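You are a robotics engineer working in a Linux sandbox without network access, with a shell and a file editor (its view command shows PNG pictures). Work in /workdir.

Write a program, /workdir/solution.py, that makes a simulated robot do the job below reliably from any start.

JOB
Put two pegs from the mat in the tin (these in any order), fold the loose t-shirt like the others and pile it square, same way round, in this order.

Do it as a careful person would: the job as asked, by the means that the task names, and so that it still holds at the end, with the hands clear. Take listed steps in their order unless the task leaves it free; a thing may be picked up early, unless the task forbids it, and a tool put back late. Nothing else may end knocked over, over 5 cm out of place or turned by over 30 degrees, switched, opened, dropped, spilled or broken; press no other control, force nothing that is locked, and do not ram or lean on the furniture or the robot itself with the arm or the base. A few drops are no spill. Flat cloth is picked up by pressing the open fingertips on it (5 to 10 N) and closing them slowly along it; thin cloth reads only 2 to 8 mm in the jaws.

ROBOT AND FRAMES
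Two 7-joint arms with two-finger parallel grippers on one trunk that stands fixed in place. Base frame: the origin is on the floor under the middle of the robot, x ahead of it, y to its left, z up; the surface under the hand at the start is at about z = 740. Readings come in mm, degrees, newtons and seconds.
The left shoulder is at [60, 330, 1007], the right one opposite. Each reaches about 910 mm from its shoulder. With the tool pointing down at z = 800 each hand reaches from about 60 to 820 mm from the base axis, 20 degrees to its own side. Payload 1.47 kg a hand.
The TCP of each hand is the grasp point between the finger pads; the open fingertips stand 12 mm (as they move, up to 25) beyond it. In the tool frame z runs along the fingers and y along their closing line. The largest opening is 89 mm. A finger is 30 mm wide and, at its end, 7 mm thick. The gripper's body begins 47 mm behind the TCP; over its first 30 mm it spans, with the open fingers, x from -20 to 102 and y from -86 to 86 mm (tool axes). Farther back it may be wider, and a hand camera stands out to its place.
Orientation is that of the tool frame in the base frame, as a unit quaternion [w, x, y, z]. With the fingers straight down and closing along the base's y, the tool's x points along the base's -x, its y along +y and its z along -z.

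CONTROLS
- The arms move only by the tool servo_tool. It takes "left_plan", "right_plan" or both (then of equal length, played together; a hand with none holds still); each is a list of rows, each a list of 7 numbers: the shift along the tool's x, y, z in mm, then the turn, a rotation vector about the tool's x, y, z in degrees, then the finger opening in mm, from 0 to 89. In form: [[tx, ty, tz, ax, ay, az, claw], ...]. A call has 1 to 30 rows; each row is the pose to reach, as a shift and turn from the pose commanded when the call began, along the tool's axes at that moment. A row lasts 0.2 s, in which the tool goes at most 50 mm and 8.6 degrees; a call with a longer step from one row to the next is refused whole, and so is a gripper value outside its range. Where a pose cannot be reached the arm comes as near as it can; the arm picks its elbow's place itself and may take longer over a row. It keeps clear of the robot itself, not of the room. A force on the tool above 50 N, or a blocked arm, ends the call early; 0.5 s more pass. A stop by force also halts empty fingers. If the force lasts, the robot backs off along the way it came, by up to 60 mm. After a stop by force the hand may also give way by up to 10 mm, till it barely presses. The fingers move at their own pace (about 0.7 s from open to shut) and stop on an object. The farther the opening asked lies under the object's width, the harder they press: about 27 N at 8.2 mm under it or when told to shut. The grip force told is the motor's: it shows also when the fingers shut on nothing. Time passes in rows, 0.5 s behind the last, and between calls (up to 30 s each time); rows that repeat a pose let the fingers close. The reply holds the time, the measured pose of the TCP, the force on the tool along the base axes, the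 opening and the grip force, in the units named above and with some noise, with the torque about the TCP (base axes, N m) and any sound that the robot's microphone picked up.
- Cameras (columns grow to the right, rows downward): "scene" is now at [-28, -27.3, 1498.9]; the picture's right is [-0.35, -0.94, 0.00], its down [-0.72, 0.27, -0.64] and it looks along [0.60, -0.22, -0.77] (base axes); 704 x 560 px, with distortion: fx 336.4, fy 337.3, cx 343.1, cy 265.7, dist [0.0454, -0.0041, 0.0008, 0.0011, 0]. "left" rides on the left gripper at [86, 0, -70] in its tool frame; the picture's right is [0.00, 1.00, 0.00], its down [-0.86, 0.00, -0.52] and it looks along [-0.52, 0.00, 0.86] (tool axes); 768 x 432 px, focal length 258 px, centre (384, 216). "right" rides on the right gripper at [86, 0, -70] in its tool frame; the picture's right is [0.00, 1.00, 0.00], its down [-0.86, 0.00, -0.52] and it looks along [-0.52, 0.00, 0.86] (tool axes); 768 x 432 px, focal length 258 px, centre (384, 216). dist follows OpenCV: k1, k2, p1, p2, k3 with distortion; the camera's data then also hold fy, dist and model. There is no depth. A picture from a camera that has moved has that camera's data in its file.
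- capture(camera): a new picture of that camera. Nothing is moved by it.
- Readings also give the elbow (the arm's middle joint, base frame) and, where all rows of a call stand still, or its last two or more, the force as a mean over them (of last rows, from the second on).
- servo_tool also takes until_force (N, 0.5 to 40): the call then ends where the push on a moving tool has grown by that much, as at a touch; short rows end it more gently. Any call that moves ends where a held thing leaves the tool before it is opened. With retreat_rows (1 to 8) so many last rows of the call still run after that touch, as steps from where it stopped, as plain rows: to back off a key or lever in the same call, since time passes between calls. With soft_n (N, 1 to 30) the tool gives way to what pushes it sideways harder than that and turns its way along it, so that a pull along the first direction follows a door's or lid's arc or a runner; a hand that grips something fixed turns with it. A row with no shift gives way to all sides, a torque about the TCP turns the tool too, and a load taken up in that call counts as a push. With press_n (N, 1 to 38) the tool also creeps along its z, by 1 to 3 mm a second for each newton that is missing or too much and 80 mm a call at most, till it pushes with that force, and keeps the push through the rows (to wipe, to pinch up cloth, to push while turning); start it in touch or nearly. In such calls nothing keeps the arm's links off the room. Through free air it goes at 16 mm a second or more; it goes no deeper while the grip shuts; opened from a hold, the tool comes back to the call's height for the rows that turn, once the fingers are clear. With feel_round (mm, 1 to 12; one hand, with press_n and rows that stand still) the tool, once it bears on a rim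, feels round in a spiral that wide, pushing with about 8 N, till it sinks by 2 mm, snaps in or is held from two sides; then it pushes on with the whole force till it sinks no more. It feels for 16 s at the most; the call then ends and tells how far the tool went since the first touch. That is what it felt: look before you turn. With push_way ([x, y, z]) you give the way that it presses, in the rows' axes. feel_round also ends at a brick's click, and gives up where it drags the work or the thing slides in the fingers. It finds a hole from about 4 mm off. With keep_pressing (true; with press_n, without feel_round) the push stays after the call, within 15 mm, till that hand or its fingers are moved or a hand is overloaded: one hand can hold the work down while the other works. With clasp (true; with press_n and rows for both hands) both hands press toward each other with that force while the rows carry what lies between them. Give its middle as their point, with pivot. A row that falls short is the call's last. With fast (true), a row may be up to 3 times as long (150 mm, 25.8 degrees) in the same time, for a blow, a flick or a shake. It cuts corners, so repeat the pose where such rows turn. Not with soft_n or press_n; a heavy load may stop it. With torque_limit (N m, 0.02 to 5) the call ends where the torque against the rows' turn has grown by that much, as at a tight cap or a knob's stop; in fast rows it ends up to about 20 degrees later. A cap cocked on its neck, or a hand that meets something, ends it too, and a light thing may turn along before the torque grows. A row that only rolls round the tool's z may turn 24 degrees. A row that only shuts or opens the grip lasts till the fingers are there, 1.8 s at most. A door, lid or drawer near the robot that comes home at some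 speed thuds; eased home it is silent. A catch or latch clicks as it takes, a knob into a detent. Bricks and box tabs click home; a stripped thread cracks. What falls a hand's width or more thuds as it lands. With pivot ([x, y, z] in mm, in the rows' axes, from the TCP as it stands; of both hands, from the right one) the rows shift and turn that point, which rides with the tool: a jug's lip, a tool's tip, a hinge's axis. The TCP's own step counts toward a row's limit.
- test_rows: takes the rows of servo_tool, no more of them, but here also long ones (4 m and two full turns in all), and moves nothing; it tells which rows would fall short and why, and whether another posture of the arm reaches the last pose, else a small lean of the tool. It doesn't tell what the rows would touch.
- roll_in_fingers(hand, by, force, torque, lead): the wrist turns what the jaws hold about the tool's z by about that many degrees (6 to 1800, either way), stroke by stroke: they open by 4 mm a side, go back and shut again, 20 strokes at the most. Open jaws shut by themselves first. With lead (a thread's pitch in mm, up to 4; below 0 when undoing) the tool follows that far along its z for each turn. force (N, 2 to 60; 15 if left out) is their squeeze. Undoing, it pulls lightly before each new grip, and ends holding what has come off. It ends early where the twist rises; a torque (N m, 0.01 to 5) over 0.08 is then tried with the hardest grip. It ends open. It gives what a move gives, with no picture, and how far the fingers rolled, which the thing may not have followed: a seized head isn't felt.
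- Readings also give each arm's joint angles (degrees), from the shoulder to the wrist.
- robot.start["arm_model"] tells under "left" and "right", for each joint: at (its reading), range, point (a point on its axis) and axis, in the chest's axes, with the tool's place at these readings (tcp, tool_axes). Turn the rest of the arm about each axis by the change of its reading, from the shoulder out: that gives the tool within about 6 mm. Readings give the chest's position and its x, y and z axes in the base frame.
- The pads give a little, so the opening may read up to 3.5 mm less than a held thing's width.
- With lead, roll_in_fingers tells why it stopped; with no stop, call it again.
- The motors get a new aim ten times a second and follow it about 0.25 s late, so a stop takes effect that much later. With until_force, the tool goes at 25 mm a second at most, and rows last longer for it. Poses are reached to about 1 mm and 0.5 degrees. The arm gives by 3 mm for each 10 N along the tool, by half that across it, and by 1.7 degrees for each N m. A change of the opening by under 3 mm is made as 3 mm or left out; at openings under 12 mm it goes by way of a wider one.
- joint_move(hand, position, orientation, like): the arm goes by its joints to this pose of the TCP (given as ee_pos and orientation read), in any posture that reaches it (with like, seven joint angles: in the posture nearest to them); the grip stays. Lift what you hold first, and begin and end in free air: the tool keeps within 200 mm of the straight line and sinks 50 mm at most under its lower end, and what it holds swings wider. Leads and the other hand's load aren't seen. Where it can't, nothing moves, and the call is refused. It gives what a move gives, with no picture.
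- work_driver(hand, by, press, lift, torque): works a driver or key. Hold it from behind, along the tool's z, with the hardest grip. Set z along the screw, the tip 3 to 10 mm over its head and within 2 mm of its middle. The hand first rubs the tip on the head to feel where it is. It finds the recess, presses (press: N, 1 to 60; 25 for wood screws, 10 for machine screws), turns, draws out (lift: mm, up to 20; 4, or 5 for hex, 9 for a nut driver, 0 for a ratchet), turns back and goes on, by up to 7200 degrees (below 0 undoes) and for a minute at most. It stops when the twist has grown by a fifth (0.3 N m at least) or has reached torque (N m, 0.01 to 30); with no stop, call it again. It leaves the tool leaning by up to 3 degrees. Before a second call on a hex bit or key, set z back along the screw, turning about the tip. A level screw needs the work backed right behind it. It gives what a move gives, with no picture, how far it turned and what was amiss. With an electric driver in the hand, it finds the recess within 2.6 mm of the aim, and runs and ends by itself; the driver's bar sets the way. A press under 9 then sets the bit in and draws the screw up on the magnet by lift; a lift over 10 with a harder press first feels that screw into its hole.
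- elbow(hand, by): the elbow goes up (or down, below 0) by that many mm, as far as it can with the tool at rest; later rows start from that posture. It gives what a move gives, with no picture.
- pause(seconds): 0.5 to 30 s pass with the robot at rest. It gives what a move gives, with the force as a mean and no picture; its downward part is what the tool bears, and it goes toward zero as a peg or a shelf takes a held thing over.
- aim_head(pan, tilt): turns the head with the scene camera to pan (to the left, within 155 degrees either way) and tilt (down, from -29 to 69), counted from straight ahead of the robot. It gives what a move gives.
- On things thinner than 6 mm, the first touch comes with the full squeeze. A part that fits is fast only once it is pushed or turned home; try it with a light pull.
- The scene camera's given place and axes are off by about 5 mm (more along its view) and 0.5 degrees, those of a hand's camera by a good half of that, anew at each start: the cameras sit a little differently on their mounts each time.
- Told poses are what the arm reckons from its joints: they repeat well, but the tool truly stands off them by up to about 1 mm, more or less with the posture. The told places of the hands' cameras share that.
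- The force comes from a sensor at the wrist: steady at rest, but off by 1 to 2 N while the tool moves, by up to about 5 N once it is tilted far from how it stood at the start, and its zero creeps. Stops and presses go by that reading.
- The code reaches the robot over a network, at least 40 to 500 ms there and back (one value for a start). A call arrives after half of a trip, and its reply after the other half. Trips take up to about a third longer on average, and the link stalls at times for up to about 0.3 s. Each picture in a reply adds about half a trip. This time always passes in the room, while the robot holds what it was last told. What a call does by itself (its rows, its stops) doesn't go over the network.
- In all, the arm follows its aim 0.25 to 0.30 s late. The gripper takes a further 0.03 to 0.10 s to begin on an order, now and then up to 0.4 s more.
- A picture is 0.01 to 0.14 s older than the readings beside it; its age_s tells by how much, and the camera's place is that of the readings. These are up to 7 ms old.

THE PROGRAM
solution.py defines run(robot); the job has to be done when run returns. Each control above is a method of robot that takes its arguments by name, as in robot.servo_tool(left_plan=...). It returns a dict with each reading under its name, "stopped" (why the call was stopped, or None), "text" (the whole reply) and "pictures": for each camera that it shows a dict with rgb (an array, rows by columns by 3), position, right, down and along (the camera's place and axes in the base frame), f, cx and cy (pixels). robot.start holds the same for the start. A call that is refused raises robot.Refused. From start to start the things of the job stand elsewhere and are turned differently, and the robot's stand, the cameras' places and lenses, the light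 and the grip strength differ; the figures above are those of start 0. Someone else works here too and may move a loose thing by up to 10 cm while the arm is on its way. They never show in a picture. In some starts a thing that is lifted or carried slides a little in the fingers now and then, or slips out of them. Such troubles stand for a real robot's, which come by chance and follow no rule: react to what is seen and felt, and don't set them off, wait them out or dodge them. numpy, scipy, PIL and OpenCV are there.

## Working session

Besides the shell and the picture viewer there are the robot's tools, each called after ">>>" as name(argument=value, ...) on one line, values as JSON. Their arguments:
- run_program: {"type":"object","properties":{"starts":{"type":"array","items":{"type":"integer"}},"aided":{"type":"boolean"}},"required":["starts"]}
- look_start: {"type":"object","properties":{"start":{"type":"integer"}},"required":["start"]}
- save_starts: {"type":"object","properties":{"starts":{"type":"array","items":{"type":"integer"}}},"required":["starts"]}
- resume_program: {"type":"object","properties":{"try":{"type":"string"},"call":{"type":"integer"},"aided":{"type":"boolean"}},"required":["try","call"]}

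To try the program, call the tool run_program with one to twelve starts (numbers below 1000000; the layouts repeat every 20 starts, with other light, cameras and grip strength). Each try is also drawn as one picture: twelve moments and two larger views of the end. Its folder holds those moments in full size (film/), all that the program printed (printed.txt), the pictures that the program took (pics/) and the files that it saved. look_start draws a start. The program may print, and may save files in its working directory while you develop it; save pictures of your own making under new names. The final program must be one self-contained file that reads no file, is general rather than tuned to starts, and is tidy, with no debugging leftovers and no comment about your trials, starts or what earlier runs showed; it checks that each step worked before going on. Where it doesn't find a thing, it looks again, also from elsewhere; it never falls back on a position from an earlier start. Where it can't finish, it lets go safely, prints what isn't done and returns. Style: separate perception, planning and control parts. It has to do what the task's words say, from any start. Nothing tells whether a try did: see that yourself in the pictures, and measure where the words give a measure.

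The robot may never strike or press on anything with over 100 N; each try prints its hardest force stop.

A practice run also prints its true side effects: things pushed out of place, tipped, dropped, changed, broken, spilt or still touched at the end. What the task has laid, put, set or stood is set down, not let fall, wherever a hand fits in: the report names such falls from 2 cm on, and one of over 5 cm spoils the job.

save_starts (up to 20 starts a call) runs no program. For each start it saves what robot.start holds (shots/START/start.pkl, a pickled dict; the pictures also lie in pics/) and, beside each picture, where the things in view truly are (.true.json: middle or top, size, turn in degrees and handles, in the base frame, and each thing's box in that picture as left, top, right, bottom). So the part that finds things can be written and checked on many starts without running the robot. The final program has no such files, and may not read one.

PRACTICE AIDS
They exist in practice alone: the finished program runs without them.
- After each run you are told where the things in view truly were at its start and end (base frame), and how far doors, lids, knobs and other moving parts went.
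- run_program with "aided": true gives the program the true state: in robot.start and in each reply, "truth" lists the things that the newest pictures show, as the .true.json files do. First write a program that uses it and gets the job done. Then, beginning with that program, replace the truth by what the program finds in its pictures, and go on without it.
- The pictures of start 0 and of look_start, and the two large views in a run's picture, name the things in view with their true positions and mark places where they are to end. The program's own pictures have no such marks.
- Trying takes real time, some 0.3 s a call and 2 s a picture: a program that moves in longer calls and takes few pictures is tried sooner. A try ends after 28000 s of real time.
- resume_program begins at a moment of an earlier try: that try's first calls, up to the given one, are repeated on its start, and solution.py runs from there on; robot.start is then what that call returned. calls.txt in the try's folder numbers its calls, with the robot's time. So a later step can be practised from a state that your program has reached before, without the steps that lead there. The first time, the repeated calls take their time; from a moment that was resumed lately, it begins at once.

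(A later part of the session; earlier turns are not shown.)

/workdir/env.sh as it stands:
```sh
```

View /workdir/pics/t.jpg

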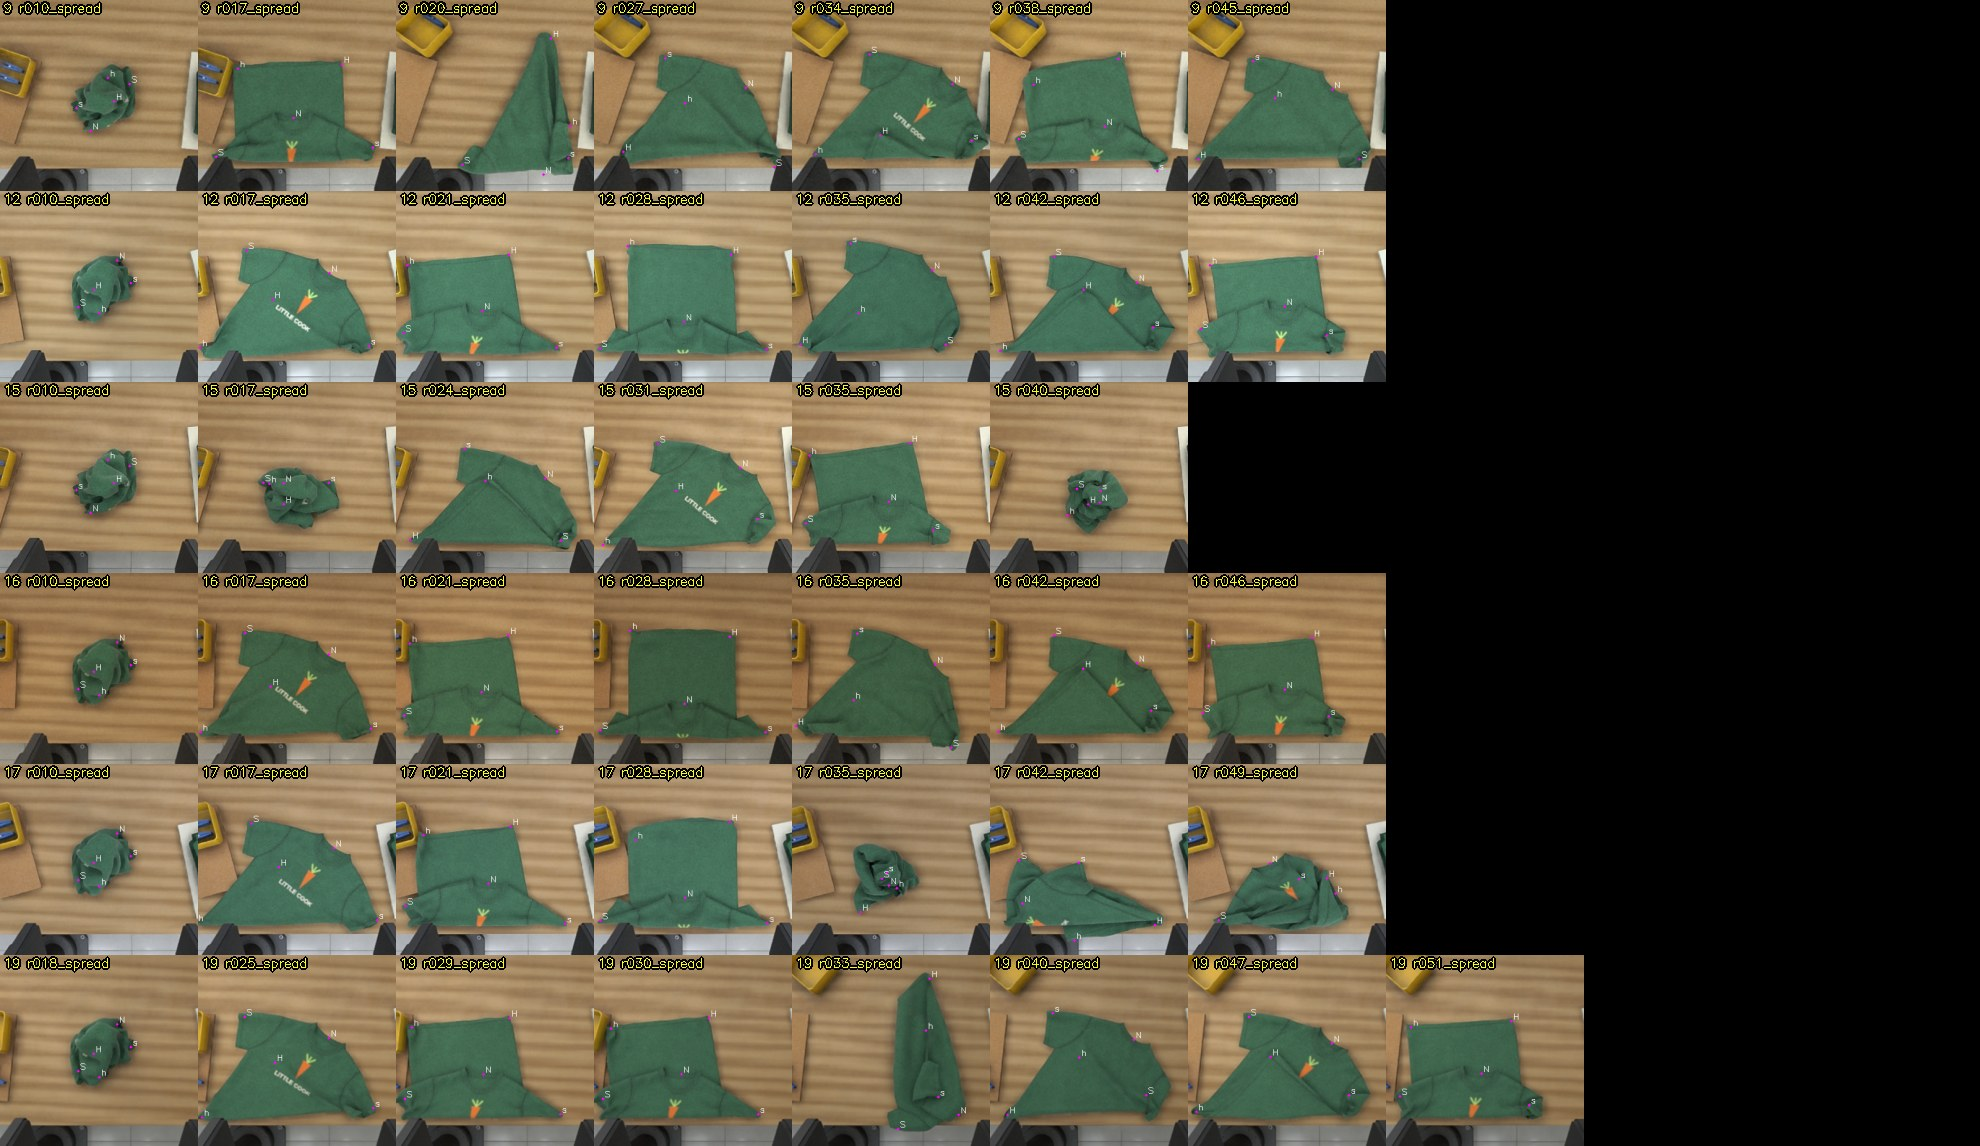

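```bash
cd /workdir; cat env.sh; cat solution.py; wc -l parts/*.py; cat parts/1_geometry.py parts/2_perception.py
```

```text
import sys
C=[(44,2,0,55),(44,-12,0,55),(70,2,0,55),(44,2,60,65),(30,-8,60,65),(44,-12,0,20)]
V=[(['peel','lift','edge'][i%3],[35,60,0,35][i%4],['one','two'][i//2%2],[50,110][i//3%2],C[i//2]) for i in range(12)]
def exp(spy,core):
    import numpy as np
    core.HEM_LAY,core.FLAP_LEAN,core.HALF,core.ARCH,core.CARRY=V[spy.id%12];spy.log(V[spy.id%12])
    job=core.Job(spy);orig=job.first_grip;n=[0]
    def first(mask):
        n[0]+=1
        if n[0]>1: return orig(mask)
        p=np.array(spy.truth['own_corners'][2][:2]);d=core.unit(np.array(spy.truth['centre'][:2])-p)
        return core.Grip(p,core.across(d),25.)
    job.first_grip=first
    job.run()
def run(robot):
    sys.path.insert(0,'/workdir/dev')
    import spy
    spy.main(robot,exp,limit=3200)
   78 parts/1_geometry.py
  263 parts/2_perception.py
  159 parts/3_planning.py
  145 parts/4_control.py
  307 parts/5_job.py
  952 total
"""Puts two pegs in the tin, then spreads, folds and piles the loose t-shirt.

Lengths are in mm, angles in degrees, places in the robot's base frame.
"""
import math
from collections import namedtuple

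import cv2
import numpy as np
from scipy import ndimage
from scipy.spatial.transform import Rotation

HANDS = ("left", "right")
SIDE = {"left": 1.0, "right": -1.0}
SHOULDER = {"left": np.array([60.0, 330.0, 1007.0]), "right": np.array([60.0, -330.0, 1007.0])}
TABLE_Z = 740.0
TABLE_NEAR = 280.0
TIN_RIM = 48.0
PEG_TOP = 22.0

# Half of a flat t-shirt as (u, v): u runs across it, v from the top of the collar to the hem.
SHIRT_HALF = np.array([(0, 17), (20, 15), (40, 9), (57, 0), (148, 43), (270, 127), (216, 214), (177, 204),
                       (175, 460), (0, 460)], float)
SHIRT_LENGTH = 460.0
BODY_HALF = 175.0
PRINT_V = 135.0


class Mishap(Exception):
    """A step did not go as planned, so the scene has to be looked at again."""


# ------------------------------------------------------------------ geometry

def unit(v):
    v = np.asarray(v, float)
    return v / max(np.linalg.norm(v), 1e-9)


def length(v):
    return float(np.linalg.norm(v))


def way(angle):
    return np.array([math.cos(math.radians(angle)), math.sin(math.radians(angle))])


def heading(v):
    return math.degrees(math.atan2(v[1], v[0]))


def wrap(angle, period=360.0):
    return (angle + period / 2) % period - period / 2


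def across(v):
    return np.array([-v[1], v[0]])


def at(xy, z):
    return np.array([xy[0], xy[1], z], float)


class Frame:
    """A place and a heading on the table: v runs along the heading, u to its left."""

    def __init__(self, origin, angle):
        self.origin, self.angle = np.asarray(origin, float), float(angle)
        self.v = way(angle)
        self.u = across(self.v)

    def world(self, uv):
        return self.origin + np.asarray(uv, float) @ np.array([self.u, self.v])

    def local(self, xy):
        return (np.asarray(xy, float) - self.origin) @ np.array([self.u, self.v]).T


# ---------------------------------------------------------------- perception

GRID_X, GRID_Y, CELL = 1000.0, 300.0, 2.0
GRID_SHAPE = (430, 700)

Box = namedtuple("Box", "frame width depth")
Pile = namedtuple("Pile", "frame width depth top")
Pattern = namedtuple("Pattern", "marks edge inside")
Fit = namedtuple("Fit", "frame error")


def to_world(cells):
    cells = np.asarray(cells, float)
    return np.stack([GRID_X - cells[..., 1] * CELL, GRID_Y - cells[..., 0] * CELL], -1)


def to_cells(points):
    points = np.asarray(points, float)
    return np.stack([(GRID_Y - points[..., 1]) / CELL, (GRID_X - points[..., 0]) / CELL], -1)


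GRID = to_world(np.stack(np.meshgrid(np.arange(GRID_SHAPE[1]), np.arange(GRID_SHAPE[0])), -1))


def project(picture, points):
    """Pixels at which a hand camera shows these points."""
    d = np.asarray(points, float) - picture["position"]
    depth = np.maximum(d @ np.asarray(picture["along"]), 1e-3)
    x, y = d @ np.asarray(picture["right"]) / depth, d @ np.asarray(picture["down"]) / depth
    if "dist" in picture:
        k1, k2, p1, p2, k3 = picture["dist"]
        r2 = np.minimum(x * x + y * y, 4.0)
        k = 1 + k1 * r2 + k2 * r2 ** 2 + k3 * r2 ** 3
        x, y = x * k + 2 * p1 * x * y + p2 * (r2 + 2 * x * x), y * k + p1 * (r2 + 2 * y * y) + 2 * p2 * x * y
    return np.stack([x * picture["f"] + picture["cx"], y * picture.get("fy", picture["f"]) + picture["cy"]], -1)


class View:
    """A picture as seen from straight above, true to scale at the height z."""

    def __init__(self, picture, z):
        self.z, self.eye = z, np.asarray(picture["position"], float)
        pixels = project(picture, np.dstack([GRID, np.full(GRID_SHAPE, z)])).clip(-1e4, 1e4).astype(np.float32)
        self.rgb = cv2.remap(np.ascontiguousarray(picture["rgb"]), pixels, None, cv2.INTER_LINEAR)
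        self.r, self.g, self.b = np.moveaxis(cv2.GaussianBlur(self.rgb, (0, 0), 0.7).astype(np.float32), -1, 0)

    def green(self):
        core = (self.g > 1.16 * self.r + 2) & (self.g > 1.02 * self.b)
        return grown(core, 4) & (self.g > self.r)

    def blue(self):
        return (self.b > 1.2 * self.r + 8) & (self.b > 1.1 * self.g)

    def yellow(self):
        return (self.b < 0.47 * self.g) & (self.g > 0.62 * self.r) & (self.r > self.g) & (self.r > 70)

    def orange(self):
        return (self.r > 1.55 * self.g) & (self.r > 2 * self.b) & (self.r > 70)

    def pale(self):
        return (self.b > 0.76 * self.r) & (self.r > 0.9 * self.g) & (self.r > 100)

    def shown_at(self, points):
        """Where points at other heights appear in this view."""
        d = np.asarray(points, float) - self.eye
        return self.eye[:2] + d[..., :2] * (self.z - self.eye[2]) / d[..., 2:]


def disc(radius):
    size = 2 * int(round(radius / CELL)) + 1
    return cv2.getStructuringElement(cv2.MORPH_ELLIPSE, (size, size))


def grown(mask, radius):
    return cv2.dilate(mask.astype(np.uint8), disc(radius)) > 0


def shrunk(mask, radius):
    return cv2.erode(mask.astype(np.uint8), disc(radius)) > 0


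def blobs(mask, least_area):
    """The connected parts of a mask, largest first."""
    labels, _ = ndimage.label(mask)
    areas = np.bincount(labels.ravel())[1:] * CELL ** 2
    return [labels == i + 1 for i in np.argsort(-areas) if areas[i] >= least_area]


def hull_mask(points):
    mask = np.zeros(GRID_SHAPE, np.uint8)
    cv2.fillConvexPoly(mask, cv2.convexHull(np.round(to_cells(points)).astype(np.int32)), 1)
    return mask > 0


def outline(mask):
    contours, _ = cv2.findContours(mask.astype(np.uint8), cv2.RETR_EXTERNAL, cv2.CHAIN_APPROX_NONE)
    return to_world(max(contours, key=len)[:, 0])


def sample(image, points):
    cells = to_cells(points)
    return ndimage.map_coordinates(image, [cells[..., 1], cells[..., 0]], order=1, mode="nearest")


def signed_distance(mask):
    """Distance to the mask's edge, below zero inside it."""
    inside, outside = (cv2.distanceTransform(m.astype(np.uint8), cv2.DIST_L2, 5) for m in (mask, ~mask))
    return np.where(mask, 0.5 - inside, outside - 0.5) * CELL


def bounding_box(points, near_angle=None):
    """Smallest rectangle round the points, headed along its long side or nearest to a given angle."""
    centre, (depth, width), angle = cv2.minAreaRect(np.asarray(points, np.float32))
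    turns = int(width > depth) if near_angle is None else round((near_angle - angle) / 90.0)
    if turns % 2:
        depth, width = width, depth
    return Box(Frame(centre, wrap(angle + 90.0 * turns)), width + CELL, depth + CELL)


def box_corners(box, margin=0.0):
    half = np.array([box.width / 2 + margin, box.depth / 2 + margin])
    return box.frame.world(half * [(-1, -1), (1, -1), (1, 1), (-1, 1)])


def find_tin(picture):
    view = View(picture, TABLE_Z + TIN_RIM)
    for blob in blobs(grown(shrunk(view.yellow(), 2), 2), 3500):
        box = bounding_box(GRID[blob], 0.0)
        if 100 < box.width < 150 and 100 < box.depth < 150:
            return box
    return None


def find_pegs(picture):
    view = View(picture, TABLE_Z + PEG_TOP)
    blue = view.blue()
    boxes = [bounding_box(GRID[blob & blue]) for blob in blobs(grown(blue, 4), 700)]
    return [box for box in boxes if 45 < box.depth < 100 and box.width < 45]


def cloth_blobs(view, pile=None):
    """Outlines of green cloth with their prints filled in, leaving out the pile if it is given."""
    mask = view.green()
    if pile is not None:
        corners = box_corners(pile, 8.0)
        mask &= ~hull_mask(view.shown_at([at(c, z) for c in corners for z in (TABLE_Z + 8, pile.top)]))
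    return [ndimage.binary_fill_holes(blob) for blob in blobs(grown(shrunk(mask, 2), 2), 2500)]


def find_motif(view, mask):
    """Middle of the orange motif on the shirt's chest."""
    found = blobs(view.orange() & grown(mask, 2), 300)
    return GRID[found[0]].mean(0) if found else None


def find_folded(picture, z):
    """The folded shirt that lies on the pale board: its box, headed to the collar, and its motif."""
    view = View(picture, z)
    for mask in cloth_blobs(view):
        motif = find_motif(view, mask)
        lettering = view.pale() & shrunk(mask, 4)
        on_board = view.pale()[grown(mask, 16) & ~grown(mask, 8)].mean() > 0.3
        if on_board and motif is not None and lettering.any():
            return bounding_box(GRID[mask], heading(motif - np.median(GRID[lettering], 0))), at(motif, z)
    return None


def crossing(eyes, points):
    """The point nearest to the lines of sight from the eyes through the points."""
    normals = [np.eye(3) - np.outer(unit(p - e), unit(p - e)) for e, p in zip(eyes, points)]
    return np.linalg.solve(sum(normals), sum(n @ e for n, e in zip(normals, eyes)))


def tip_at(mask, point, radius=40.0):
    """A point of the outline with the direction that leads into the cloth."""
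    cloth = GRID[mask]
    return point, unit(cloth[np.linalg.norm(cloth - point, axis=1) < radius].mean(0) - point)


def sharp_tips(mask):
    """Corners that stick out of the cloth's outline, sharpest first."""
    edge = outline(mask)
    fill = sum(sample(cv2.filter2D(mask.astype(np.float32), -1, disc(r) / disc(r).sum()), edge) for r in (20, 40))
    tips = []
    for point in edge[np.argsort(fill)]:
        if all(length(point - tip) > 50 for tip in tips):
            tips.append(point)
            if len(tips) == 6:
                break
    return [tip_at(mask, tip) for tip in tips]


def farthest_tip(mask, origin):
    edge = outline(mask)
    return tip_at(mask, edge[np.argmax(np.linalg.norm(edge - origin, axis=1))])


def both_halves(points):
    points = np.asarray(points, float)
    return np.vstack([points * [-1, 1], points])


def along_edge(corners, count):
    return np.vstack([np.linspace(a, b, count) for a, b in zip(corners, corners[1:])])


def flank_pattern(side):
    """A sleeve and the side seam below it."""
    edge = np.vstack([along_edge([(205, 82), *SHIRT_HALF[5:8]], 5), along_edge([(177, 220), (175, 390)], 12)])
    marks, inside = [SHIRT_HALF[7], (175, 380)], [(200, 150), (150, 120), (140, 260), (155, 340)]
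    return Pattern(*(np.array(points, float) * (side, 1) for points in (marks, edge, inside)))


HEM = Pattern(np.array([(176.0, 380.0), (-100.0, 460.0)]), both_halves(along_edge([(177, 320), SHIRT_HALF[8], (10, 460)], 8)),
              both_halves([(50, 420), (130, 420), (50, 330), (130, 330)]))
BODY = Pattern(HEM.marks, np.vstack([both_halves(along_edge([*SHIRT_HALF[1:4], (100, 20)], 3)), HEM.edge]),
               both_halves([(60, v) for v in (80, 180, 280, 380)]))
FLANKS = {side: flank_pattern(side) for side in (1, -1)}


def misfit(distance, pattern, poses):
    """Mean gap between a pattern and the cloth's outline; a pose is the place of the pattern's middle and its angle."""
    turn = np.radians(poses[:, 2:])

    def gaps(points):
        u, v = (points - pattern.edge.mean(0)).T
        x, y = poses[:, :1] + v * np.cos(turn) - u * np.sin(turn), poses[:, 1:2] + v * np.sin(turn) + u * np.cos(turn)
        return sample(distance, np.stack([x, y], -1))

    return np.minimum(np.abs(gaps(pattern.edge)), 12).mean(1) + np.clip(gaps(pattern.inside), 0, 20).mean(1)


def fit_pattern(mask, pattern, frames, reach=4.0):
    """The shirt's frame, near one of those given, in which the pattern fits the outline best, and the misfit."""
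    distance, middle = signed_distance(mask), pattern.edge.mean(0)
    guesses = np.array([[*frame.world(middle), frame.angle] for frame in frames])
    steps = np.stack(np.meshgrid(*[np.arange(-2, 3)] * 3), -1).reshape(-1, 3) * [1, 1, 0.3]
    fits = []
    for pose in guesses[np.argsort(misfit(distance, pattern, guesses))[:8]]:
        for size in (reach, reach, reach / 2, reach / 4, reach / 8):
            poses = pose + steps * size
            errors = misfit(distance, pattern, poses)
            pose = poses[np.argmin(errors)]
        fits.append((errors.min(), tuple(pose)))
    error, (x, y, angle) = min(fits)
    return Fit(Frame(Frame((x, y), angle).world(-middle), wrap(angle)), error)


def find_part(mask, pattern):
    """Tries the pattern's two marks on all pairs of points of the outline that are as far apart."""
    edge = outline(mask)[::2]
    first, second = pattern.marks
    pairs = np.argwhere(np.abs(np.linalg.norm(edge[None] - edge[:, None], axis=2) - length(second - first)) < 2.5)
    angles = [heading(edge[b] - edge[a]) - heading((second - first)[::-1]) for a, b in pairs]
    frames = [Frame(Frame(edge[a], angle).world(-first), angle) for (a, _), angle in zip(pairs, angles)]
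    return fit_pattern(mask, pattern, frames) if frames else Fit(None, math.inf)


def is_face_up(view, mask, frame):
    motif = find_motif(view, mask)
    return motif is not None and length(frame.local(motif) - (0, PRINT_V)) < 45
```

```bash
cd /workdir; cat parts/3_planning.py parts/4_control.py
```

```text
# ------------------------------------------------------------------ planning

TOOL_DOWN = np.diag([1.0, -1.0, -1.0])
WRIST_NEAREST, WRIST_REACH = 180.0, 622.0
FOLD_HALF = 104.0

Grip = namedtuple("Grip", "spot inward opening")


def lean_matrix(lean):
    return Rotation.from_rotvec([lean[1], -lean[0], 0.0], degrees=True).as_matrix()


def finger_axis(lean):
    return lean_matrix(lean) @ [0.0, 0.0, -1.0]


def tool_matrix(yaw, lean):
    """The tool's axes when it is turned by `yaw` and its fingers then lean along the vector `lean`."""
    return lean_matrix(lean) @ Rotation.from_euler("z", yaw, degrees=True).as_matrix() @ TOOL_DOWN


def tip_length(opening):
    """How far the fingertips stand beyond the TCP."""
    return 25.0 - 13.0 * ((opening + 10.0) ** 2 - 100.0) / 9701.0


def wrist_distance(hand, point, lean):
    along = finger_axis(lean)
    d = point - 247.0 * along - SHOULDER[hand]
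    axial = d @ along
    return math.hypot(length(d - axial * along) - 76.0, axial)


def reach_lean(hand, point):
    """The least lean, outward or inward, with which the hand gets to the point."""
    out = unit((point - SHOULDER[hand])[:2])
    if wrist_distance(hand, point, (0, 0)) < WRIST_NEAREST:
        out = -out
    leans = [angle * out for angle in range(0, 91, 3)]
    for lean in leans:
        if WRIST_NEAREST <= wrist_distance(hand, point, lean) <= WRIST_REACH:
            return lean
    return min(leans, key=lambda lean: wrist_distance(hand, point, lean))


def forward_lean(tips, forward, least):
    """A lean of at least so much along `forward`, with as little sideways as lets the right hand get there."""
    leans = [ahead * forward + aside * across(forward) for aside in range(0, -46, -3) for ahead in np.arange(least, max(least, 60) + 1, 3)]
    return next((lean for lean in leans if wrist_distance("right", tips - finger_axis(lean) * tip_length(0), lean) <= WRIST_REACH),
                reach_lean("right", tips))


def natural_yaw(hand, point):
    return heading(np.asarray(point[:2]) - SHOULDER[hand][:2])


def jaw_yaw(hand, point, closing, prefer=None):
    """A yaw within the wrist's range at which the jaws close along the heading `closing`."""
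    middle = natural_yaw(hand, point)
    first = middle + wrap(closing + 90.0 - middle, 180.0)
    options = [yaw for yaw in (first - 180, first, first + 180) if abs(yaw - middle) < 135]
    return min(options, key=lambda yaw: abs(yaw - (middle if prefer is None else prefer)))


def pinch_posture(hand, grip):
    """Closing direction and lean that put both fingertips on the table at the grip; None if out of reach."""
    point = at(grip.spot, TABLE_Z + 25)
    options = []
    for turn in range(-90, 90, 10):
        inward = way(heading(grip.inward) + turn)
        side = across(inward) * math.copysign(1, across(inward) @ (point - SHOULDER[hand])[:2])
        for angle in range(0, 43, 3):
            if wrist_distance(hand, point, angle * side) <= WRIST_REACH:
                options.append((angle + 0.5 * abs(turn), turn, inward, angle * side))
                break
    return min(options, key=lambda option: option[:2])[2:] if options else None


def tip_grip(tip, inset, opening):
    """A grip that gathers a corner of the cloth from its sides."""
    point, inward = tip
    return Grip(point + inset * inward, across(inward), opening)


def edge_grip(mask, point, inward, opening, margin=3.0):
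    """A grip just inside the cloth's edge where the line through the point crosses it."""
    line = point + np.arange(-40.0, 60.0)[:, None] * inward
    edge = line[np.argmax(sample(mask.astype(np.float32), line) > 0.5)]
    return Grip(edge + (opening / 2 + margin) * inward, inward, opening)


def sleeve_grip(mask, frame, side, flat):
    """A grip on a flat sleeve's lower corner, from which the other sleeve hangs lowest, or on a rumpled one's end."""
    if flat:
        return tip_grip((frame.world(SHIRT_HALF[6] * (side, 1)), -0.37 * side * frame.u - 0.93 * frame.v), 24, 34)
    edge = outline(mask & (GRID[..., 0] > TABLE_NEAR + 15))
    u, v = frame.local(edge).T
    return tip_grip(tip_at(mask, edge[np.argmax(side * u - 2 * np.maximum(np.abs(v - 145) - 75, 0))]), 17, 34)


def sleeve_grips(view, mask):
    """Grips with which the shirt, laid toward the robot, comes to lie face down; maybe the right hand's alone."""
    fits = {side: find_part(mask, pattern) for side, pattern in FLANKS.items()}
    seen = min(fits, key=lambda side: fits[side].error)
    frame, error = fits[seen]
    if error > 7.5:
        return None
    if error > 4.0 or sample(signed_distance(mask), frame.world([(-125 * seen, 80)]))[0] > 0:
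        return {"right": sleeve_grip(mask, frame, seen, error < 4.0)}
    wearers_left = 1 if is_face_up(view, mask, frame) else -1
    sides = {"right": wearers_left, "left": -wearers_left}
    grips = {hand: sleeve_grip(mask, frame, side, side == seen) for hand, side in sides.items()}
    if grips["left"].spot[1] > grips["right"].spot[1] + 150 and pinch_posture("left", grips["left"]):
        return grips
    return {"right": grips["right"]}


def hem_grips(frame, inset=(0.0, 0.0)):
    """A grip on each end of the hem, closing along the corner's diagonal."""
    corners = {hand: (SIDE[hand] * (BODY_HALF - 17 - inset[0]), SHIRT_LENGTH - 17 - inset[1]) for hand in HANDS}
    return {hand: Grip(frame.world(corners[hand]), unit(-SIDE[hand] * frame.u - frame.v), 28.0) for hand in HANDS}


def lay_line(tin, pile, half_span):
    """The y along which the shirt is laid, clear of the tin and with the right hand clear of the pile."""
    from_tin = box_corners(tin)[:, 1].min() - 215 if tin is not None else -360.0
    return float(max(min(from_tin, -325.0), box_corners(pile)[:, 1].max() + half_span + 45))


def left_reach(y, z, lean):
    """The largest x at which the left hand's fingertips get to this y and z with that much lean."""
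    for x in range(760, 500, -5):
        tips = np.array([x, y, z])
        outward = lean * way(natural_yaw("left", tips))
        if wrist_distance("left", tips - finger_axis(outward) * tip_length(0), outward) <= WRIST_REACH:
            break
    return float(x)


def next_flap(mask, frame):
    """The next sleeve or hem corner to fold in, as a grip and its distance from the fold line."""
    u, v = frame.local(GRID[mask]).T
    for side in (1, -1):
        for part in (v < 270, v >= 270):
            out = part & (side * u > FOLD_HALF + 18)
            if out.sum() * CELL ** 2 < 250:
                continue
            if part[np.argmax(v)]:
                level = np.percentile(v[out], 99) - 24
            else:
                level = np.median(v[out & (side * u > (side * u[out]).max() - 35)])
            edge = (side * u[out & (np.abs(v - level) < 8)]).max(initial=0)
            if edge > FOLD_HALF + 42:
                grip = Grip(frame.world((side * (edge - 15), level)), -side * frame.u, 26.0)
                return grip, edge - 28 - FOLD_HALF
    return None


# ------------------------------------------------------------------- control

class Arms:
    """Moves the hands through poses given as place, yaw, lean and opening."""

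    def __init__(self, robot):
        self.robot = robot
        self.reply = robot.start
        self.claw = {hand: self.gap(hand) for hand in HANDS}

    def position(self, hand):
        return np.array(self.reply[hand + "_ee_pos"], float)

    def matrix(self, hand):
        w, x, y, z = self.reply[hand + "_orientation"]
        return Rotation.from_quat([x, y, z, w]).as_matrix()

    def fingertips(self, hand):
        return self.position(hand) + self.matrix(hand)[:, 2] * tip_length(self.gap(hand))

    def gap(self, hand):
        return self.reply[hand + "_finger_gap"]

    def span(self):
        return length(self.fingertips("left") - self.fingertips("right"))

    def holds(self, hand):
        return self.claw[hand] == 0 and self.gap(hand) > 1.0

    def state(self, hand):
        """x, y, z, yaw, lean along x, lean along y and opening."""
        m = self.matrix(hand)
        lean = unit(m[:2, 2]) * math.degrees(math.acos(np.clip(-m[2, 2], -1, 1)))
        yaw = heading((lean_matrix(lean).T @ m)[:, 0])
        rough = natural_yaw(hand, self.position(hand)) + SIDE[hand] * self.reply[hand + "_joint angles"][6]
        return np.r_[self.position(hand), rough + wrap(yaw - rough), lean, self.claw[hand]]

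    def yaw(self, hand):
        return self.state(hand)[3]

    def picture(self, camera):
        return self.robot.capture(camera=camera)["pictures"][camera]

    def move(self, *legs, **options):
        """Goes through legs, each a dict of the hands' goals and maybe its least number of "rows"."""
        hands = [hand for hand in HANDS if any(hand in leg for leg in legs)]
        scale = 3.0 if options.get("fast") else 1.0
        now = {hand: self.state(hand) for hand in hands}
        holding = [hand for hand in HANDS if self.holds(hand)]
        path = []
        for leg in legs:
            goal = {hand: self._goal(hand, now[hand], **leg.get(hand, {})) for hand in hands}
            count = leg.get("rows", 1)
            for change in (goal[hand] - now[hand] for hand in hands):
                turn = abs(change[3]) + length(change[4:6])
                count = max(count, math.ceil(length(change[:3]) / (49.0 * scale)), math.ceil(turn / (8.4 * scale)))
            path += [{hand: now[hand] + (goal[hand] - now[hand]) * (i + 1) / count for hand in hands} for i in range(count)]
            now = goal
        for first in range(0, len(path), 28):
            part = path[first:first + 28]
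            plans = {hand + "_plan": self._rows(hand, [states[hand] for states in part]) for hand in hands}
            self.reply = self.robot.servo_tool(**plans, **options)
            self.claw.update({hand: part[-1][hand][6] for hand in hands})
            stopped = self.reply["stopped"]
            if any(self.claw[hand] == 0 and not self.holds(hand) for hand in holding):
                raise Mishap("something slipped out of the fingers")
            if stopped and "until_force" in options and "left the tool" not in stopped:
                return
            if stopped or "out of reach" in self.reply["text"]:
                raise Mishap(stopped or "a pose was out of reach")

    @staticmethod
    def _goal(hand, state, tcp=None, tips=None, yaw=None, lean=None, claw=None):
        """A place is that of the TCP or of the fingertips; with no lean given the hand leans as little as it can."""
        goal = state.copy()
        if yaw is not None:
            goal[3] = yaw
        if claw is not None:
            goal[6] = claw
        if lean is not None:
            goal[4:6] = lean
        if tcp is not None:
            goal[:3] = tcp
            if lean is None:
                goal[4:6] = reach_lean(hand, goal[:3])
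        if tips is not None:
            for _ in range(2):
                goal[:3] = tips - finger_axis(goal[4:6]) * tip_length(goal[6])
                if lean is None:
                    goal[4:6] = reach_lean(hand, goal[:3])
            goal[:3] = tips - finger_axis(goal[4:6]) * tip_length(goal[6])
        return goal

    def _rows(self, hand, states):
        origin, axes = self.position(hand), self.matrix(hand)
        rows = []
        for s in states:
            turn = Rotation.from_matrix(axes.T @ tool_matrix(s[3], s[4:6])).as_rotvec(degrees=True)
            rows.append([float(v) for v in (*(axes.T @ (s[:3] - origin)), *turn, np.clip(s[6], 0, 89))])
        return rows

    def swing_to(self, hand, tcp, yaw, lean):
        """Goes by the joints into the posture with the elbow up and the wrist in mid range."""
        out = natural_yaw(hand, tcp)
        like = [-SIDE[hand] * out, 0, 0, 100, 0, 70, SIDE[hand] * (yaw - out)]
        x, y, z, w = Rotation.from_matrix(tool_matrix(yaw, lean)).as_quat()
        self.reply = self.robot.joint_move(hand=hand, position=[float(v) for v in tcp],
                                           orientation=[float(v) for v in (w, x, y, z)], like=[float(v) for v in like])

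    def shifted(self, hand, shift, **goal):
        """The goal that shifts a hand and keeps its lean."""
        return dict(tcp=self.position(hand) + shift, lean=self.state(hand)[4:6], **goal)

    def pinch(self, grips, surface=TABLE_Z, prefer=None, anchored=True):
        """Presses the open fingertips on the cloth and closes them; if anchored, the inner finger stays put."""
        over, down, slide = {}, {}, {}
        for hand, grip in grips.items():
            posture = pinch_posture(hand, grip)
            if posture is None or grip.spot[0] < TABLE_NEAR + 5:
                raise Mishap("the cloth is out of the %s hand's reach" % hand)
            inward, lean = posture
            tilt = math.radians(length(lean))
            tips = at(grip.spot + unit(lean) * min(8.0, length(lean)), surface + 8 + 15 * math.sin(tilt))
            yaw = jaw_yaw(hand, tips, heading(inward), (prefer or {}).get(hand))
            over[hand] = dict(tips=tips + [0, 0, 70], yaw=yaw, lean=lean, claw=grip.opening)
            down[hand] = dict(tips=tips, lean=lean)
            slide[hand] = at(inward, 0) * (grip.opening / 2 if anchored else 1.5)
        self.move(over, {"rows": 1}, fast=True)
        self.move(down, {"rows": 1})
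        for hand, grip in grips.items():
            closing = [{hand: self.shifted(hand, slide[hand] * share, claw=claw)}
                       for share, claw in ((0.25, grip.opening * 0.75), (0.5, max(grip.opening * 0.5, 12)), (1.0, 0))]
            closing[-1]["rows"] = 1
            downward = [float(v) for v in self.matrix(hand).T @ [0, 0, -1.0]]
            self.move({"rows": 3}, *closing, {"rows": 1}, press_n=7, push_way=downward)
            if not self.holds(hand):
                raise Mishap("the %s hand caught no cloth" % hand)

    def let_go(self, hands, opening=28.0):
        """Opens the fingers and draws them back and up."""
        self.move({hand: dict(claw=opening) for hand in hands},
                  {hand: self.shifted(hand, -30 * self.matrix(hand)[:, 2]) for hand in hands},
                  {hand: self.shifted(hand, -50 * self.matrix(hand)[:, 2] + [0, 0, 25]) for hand in hands})
```

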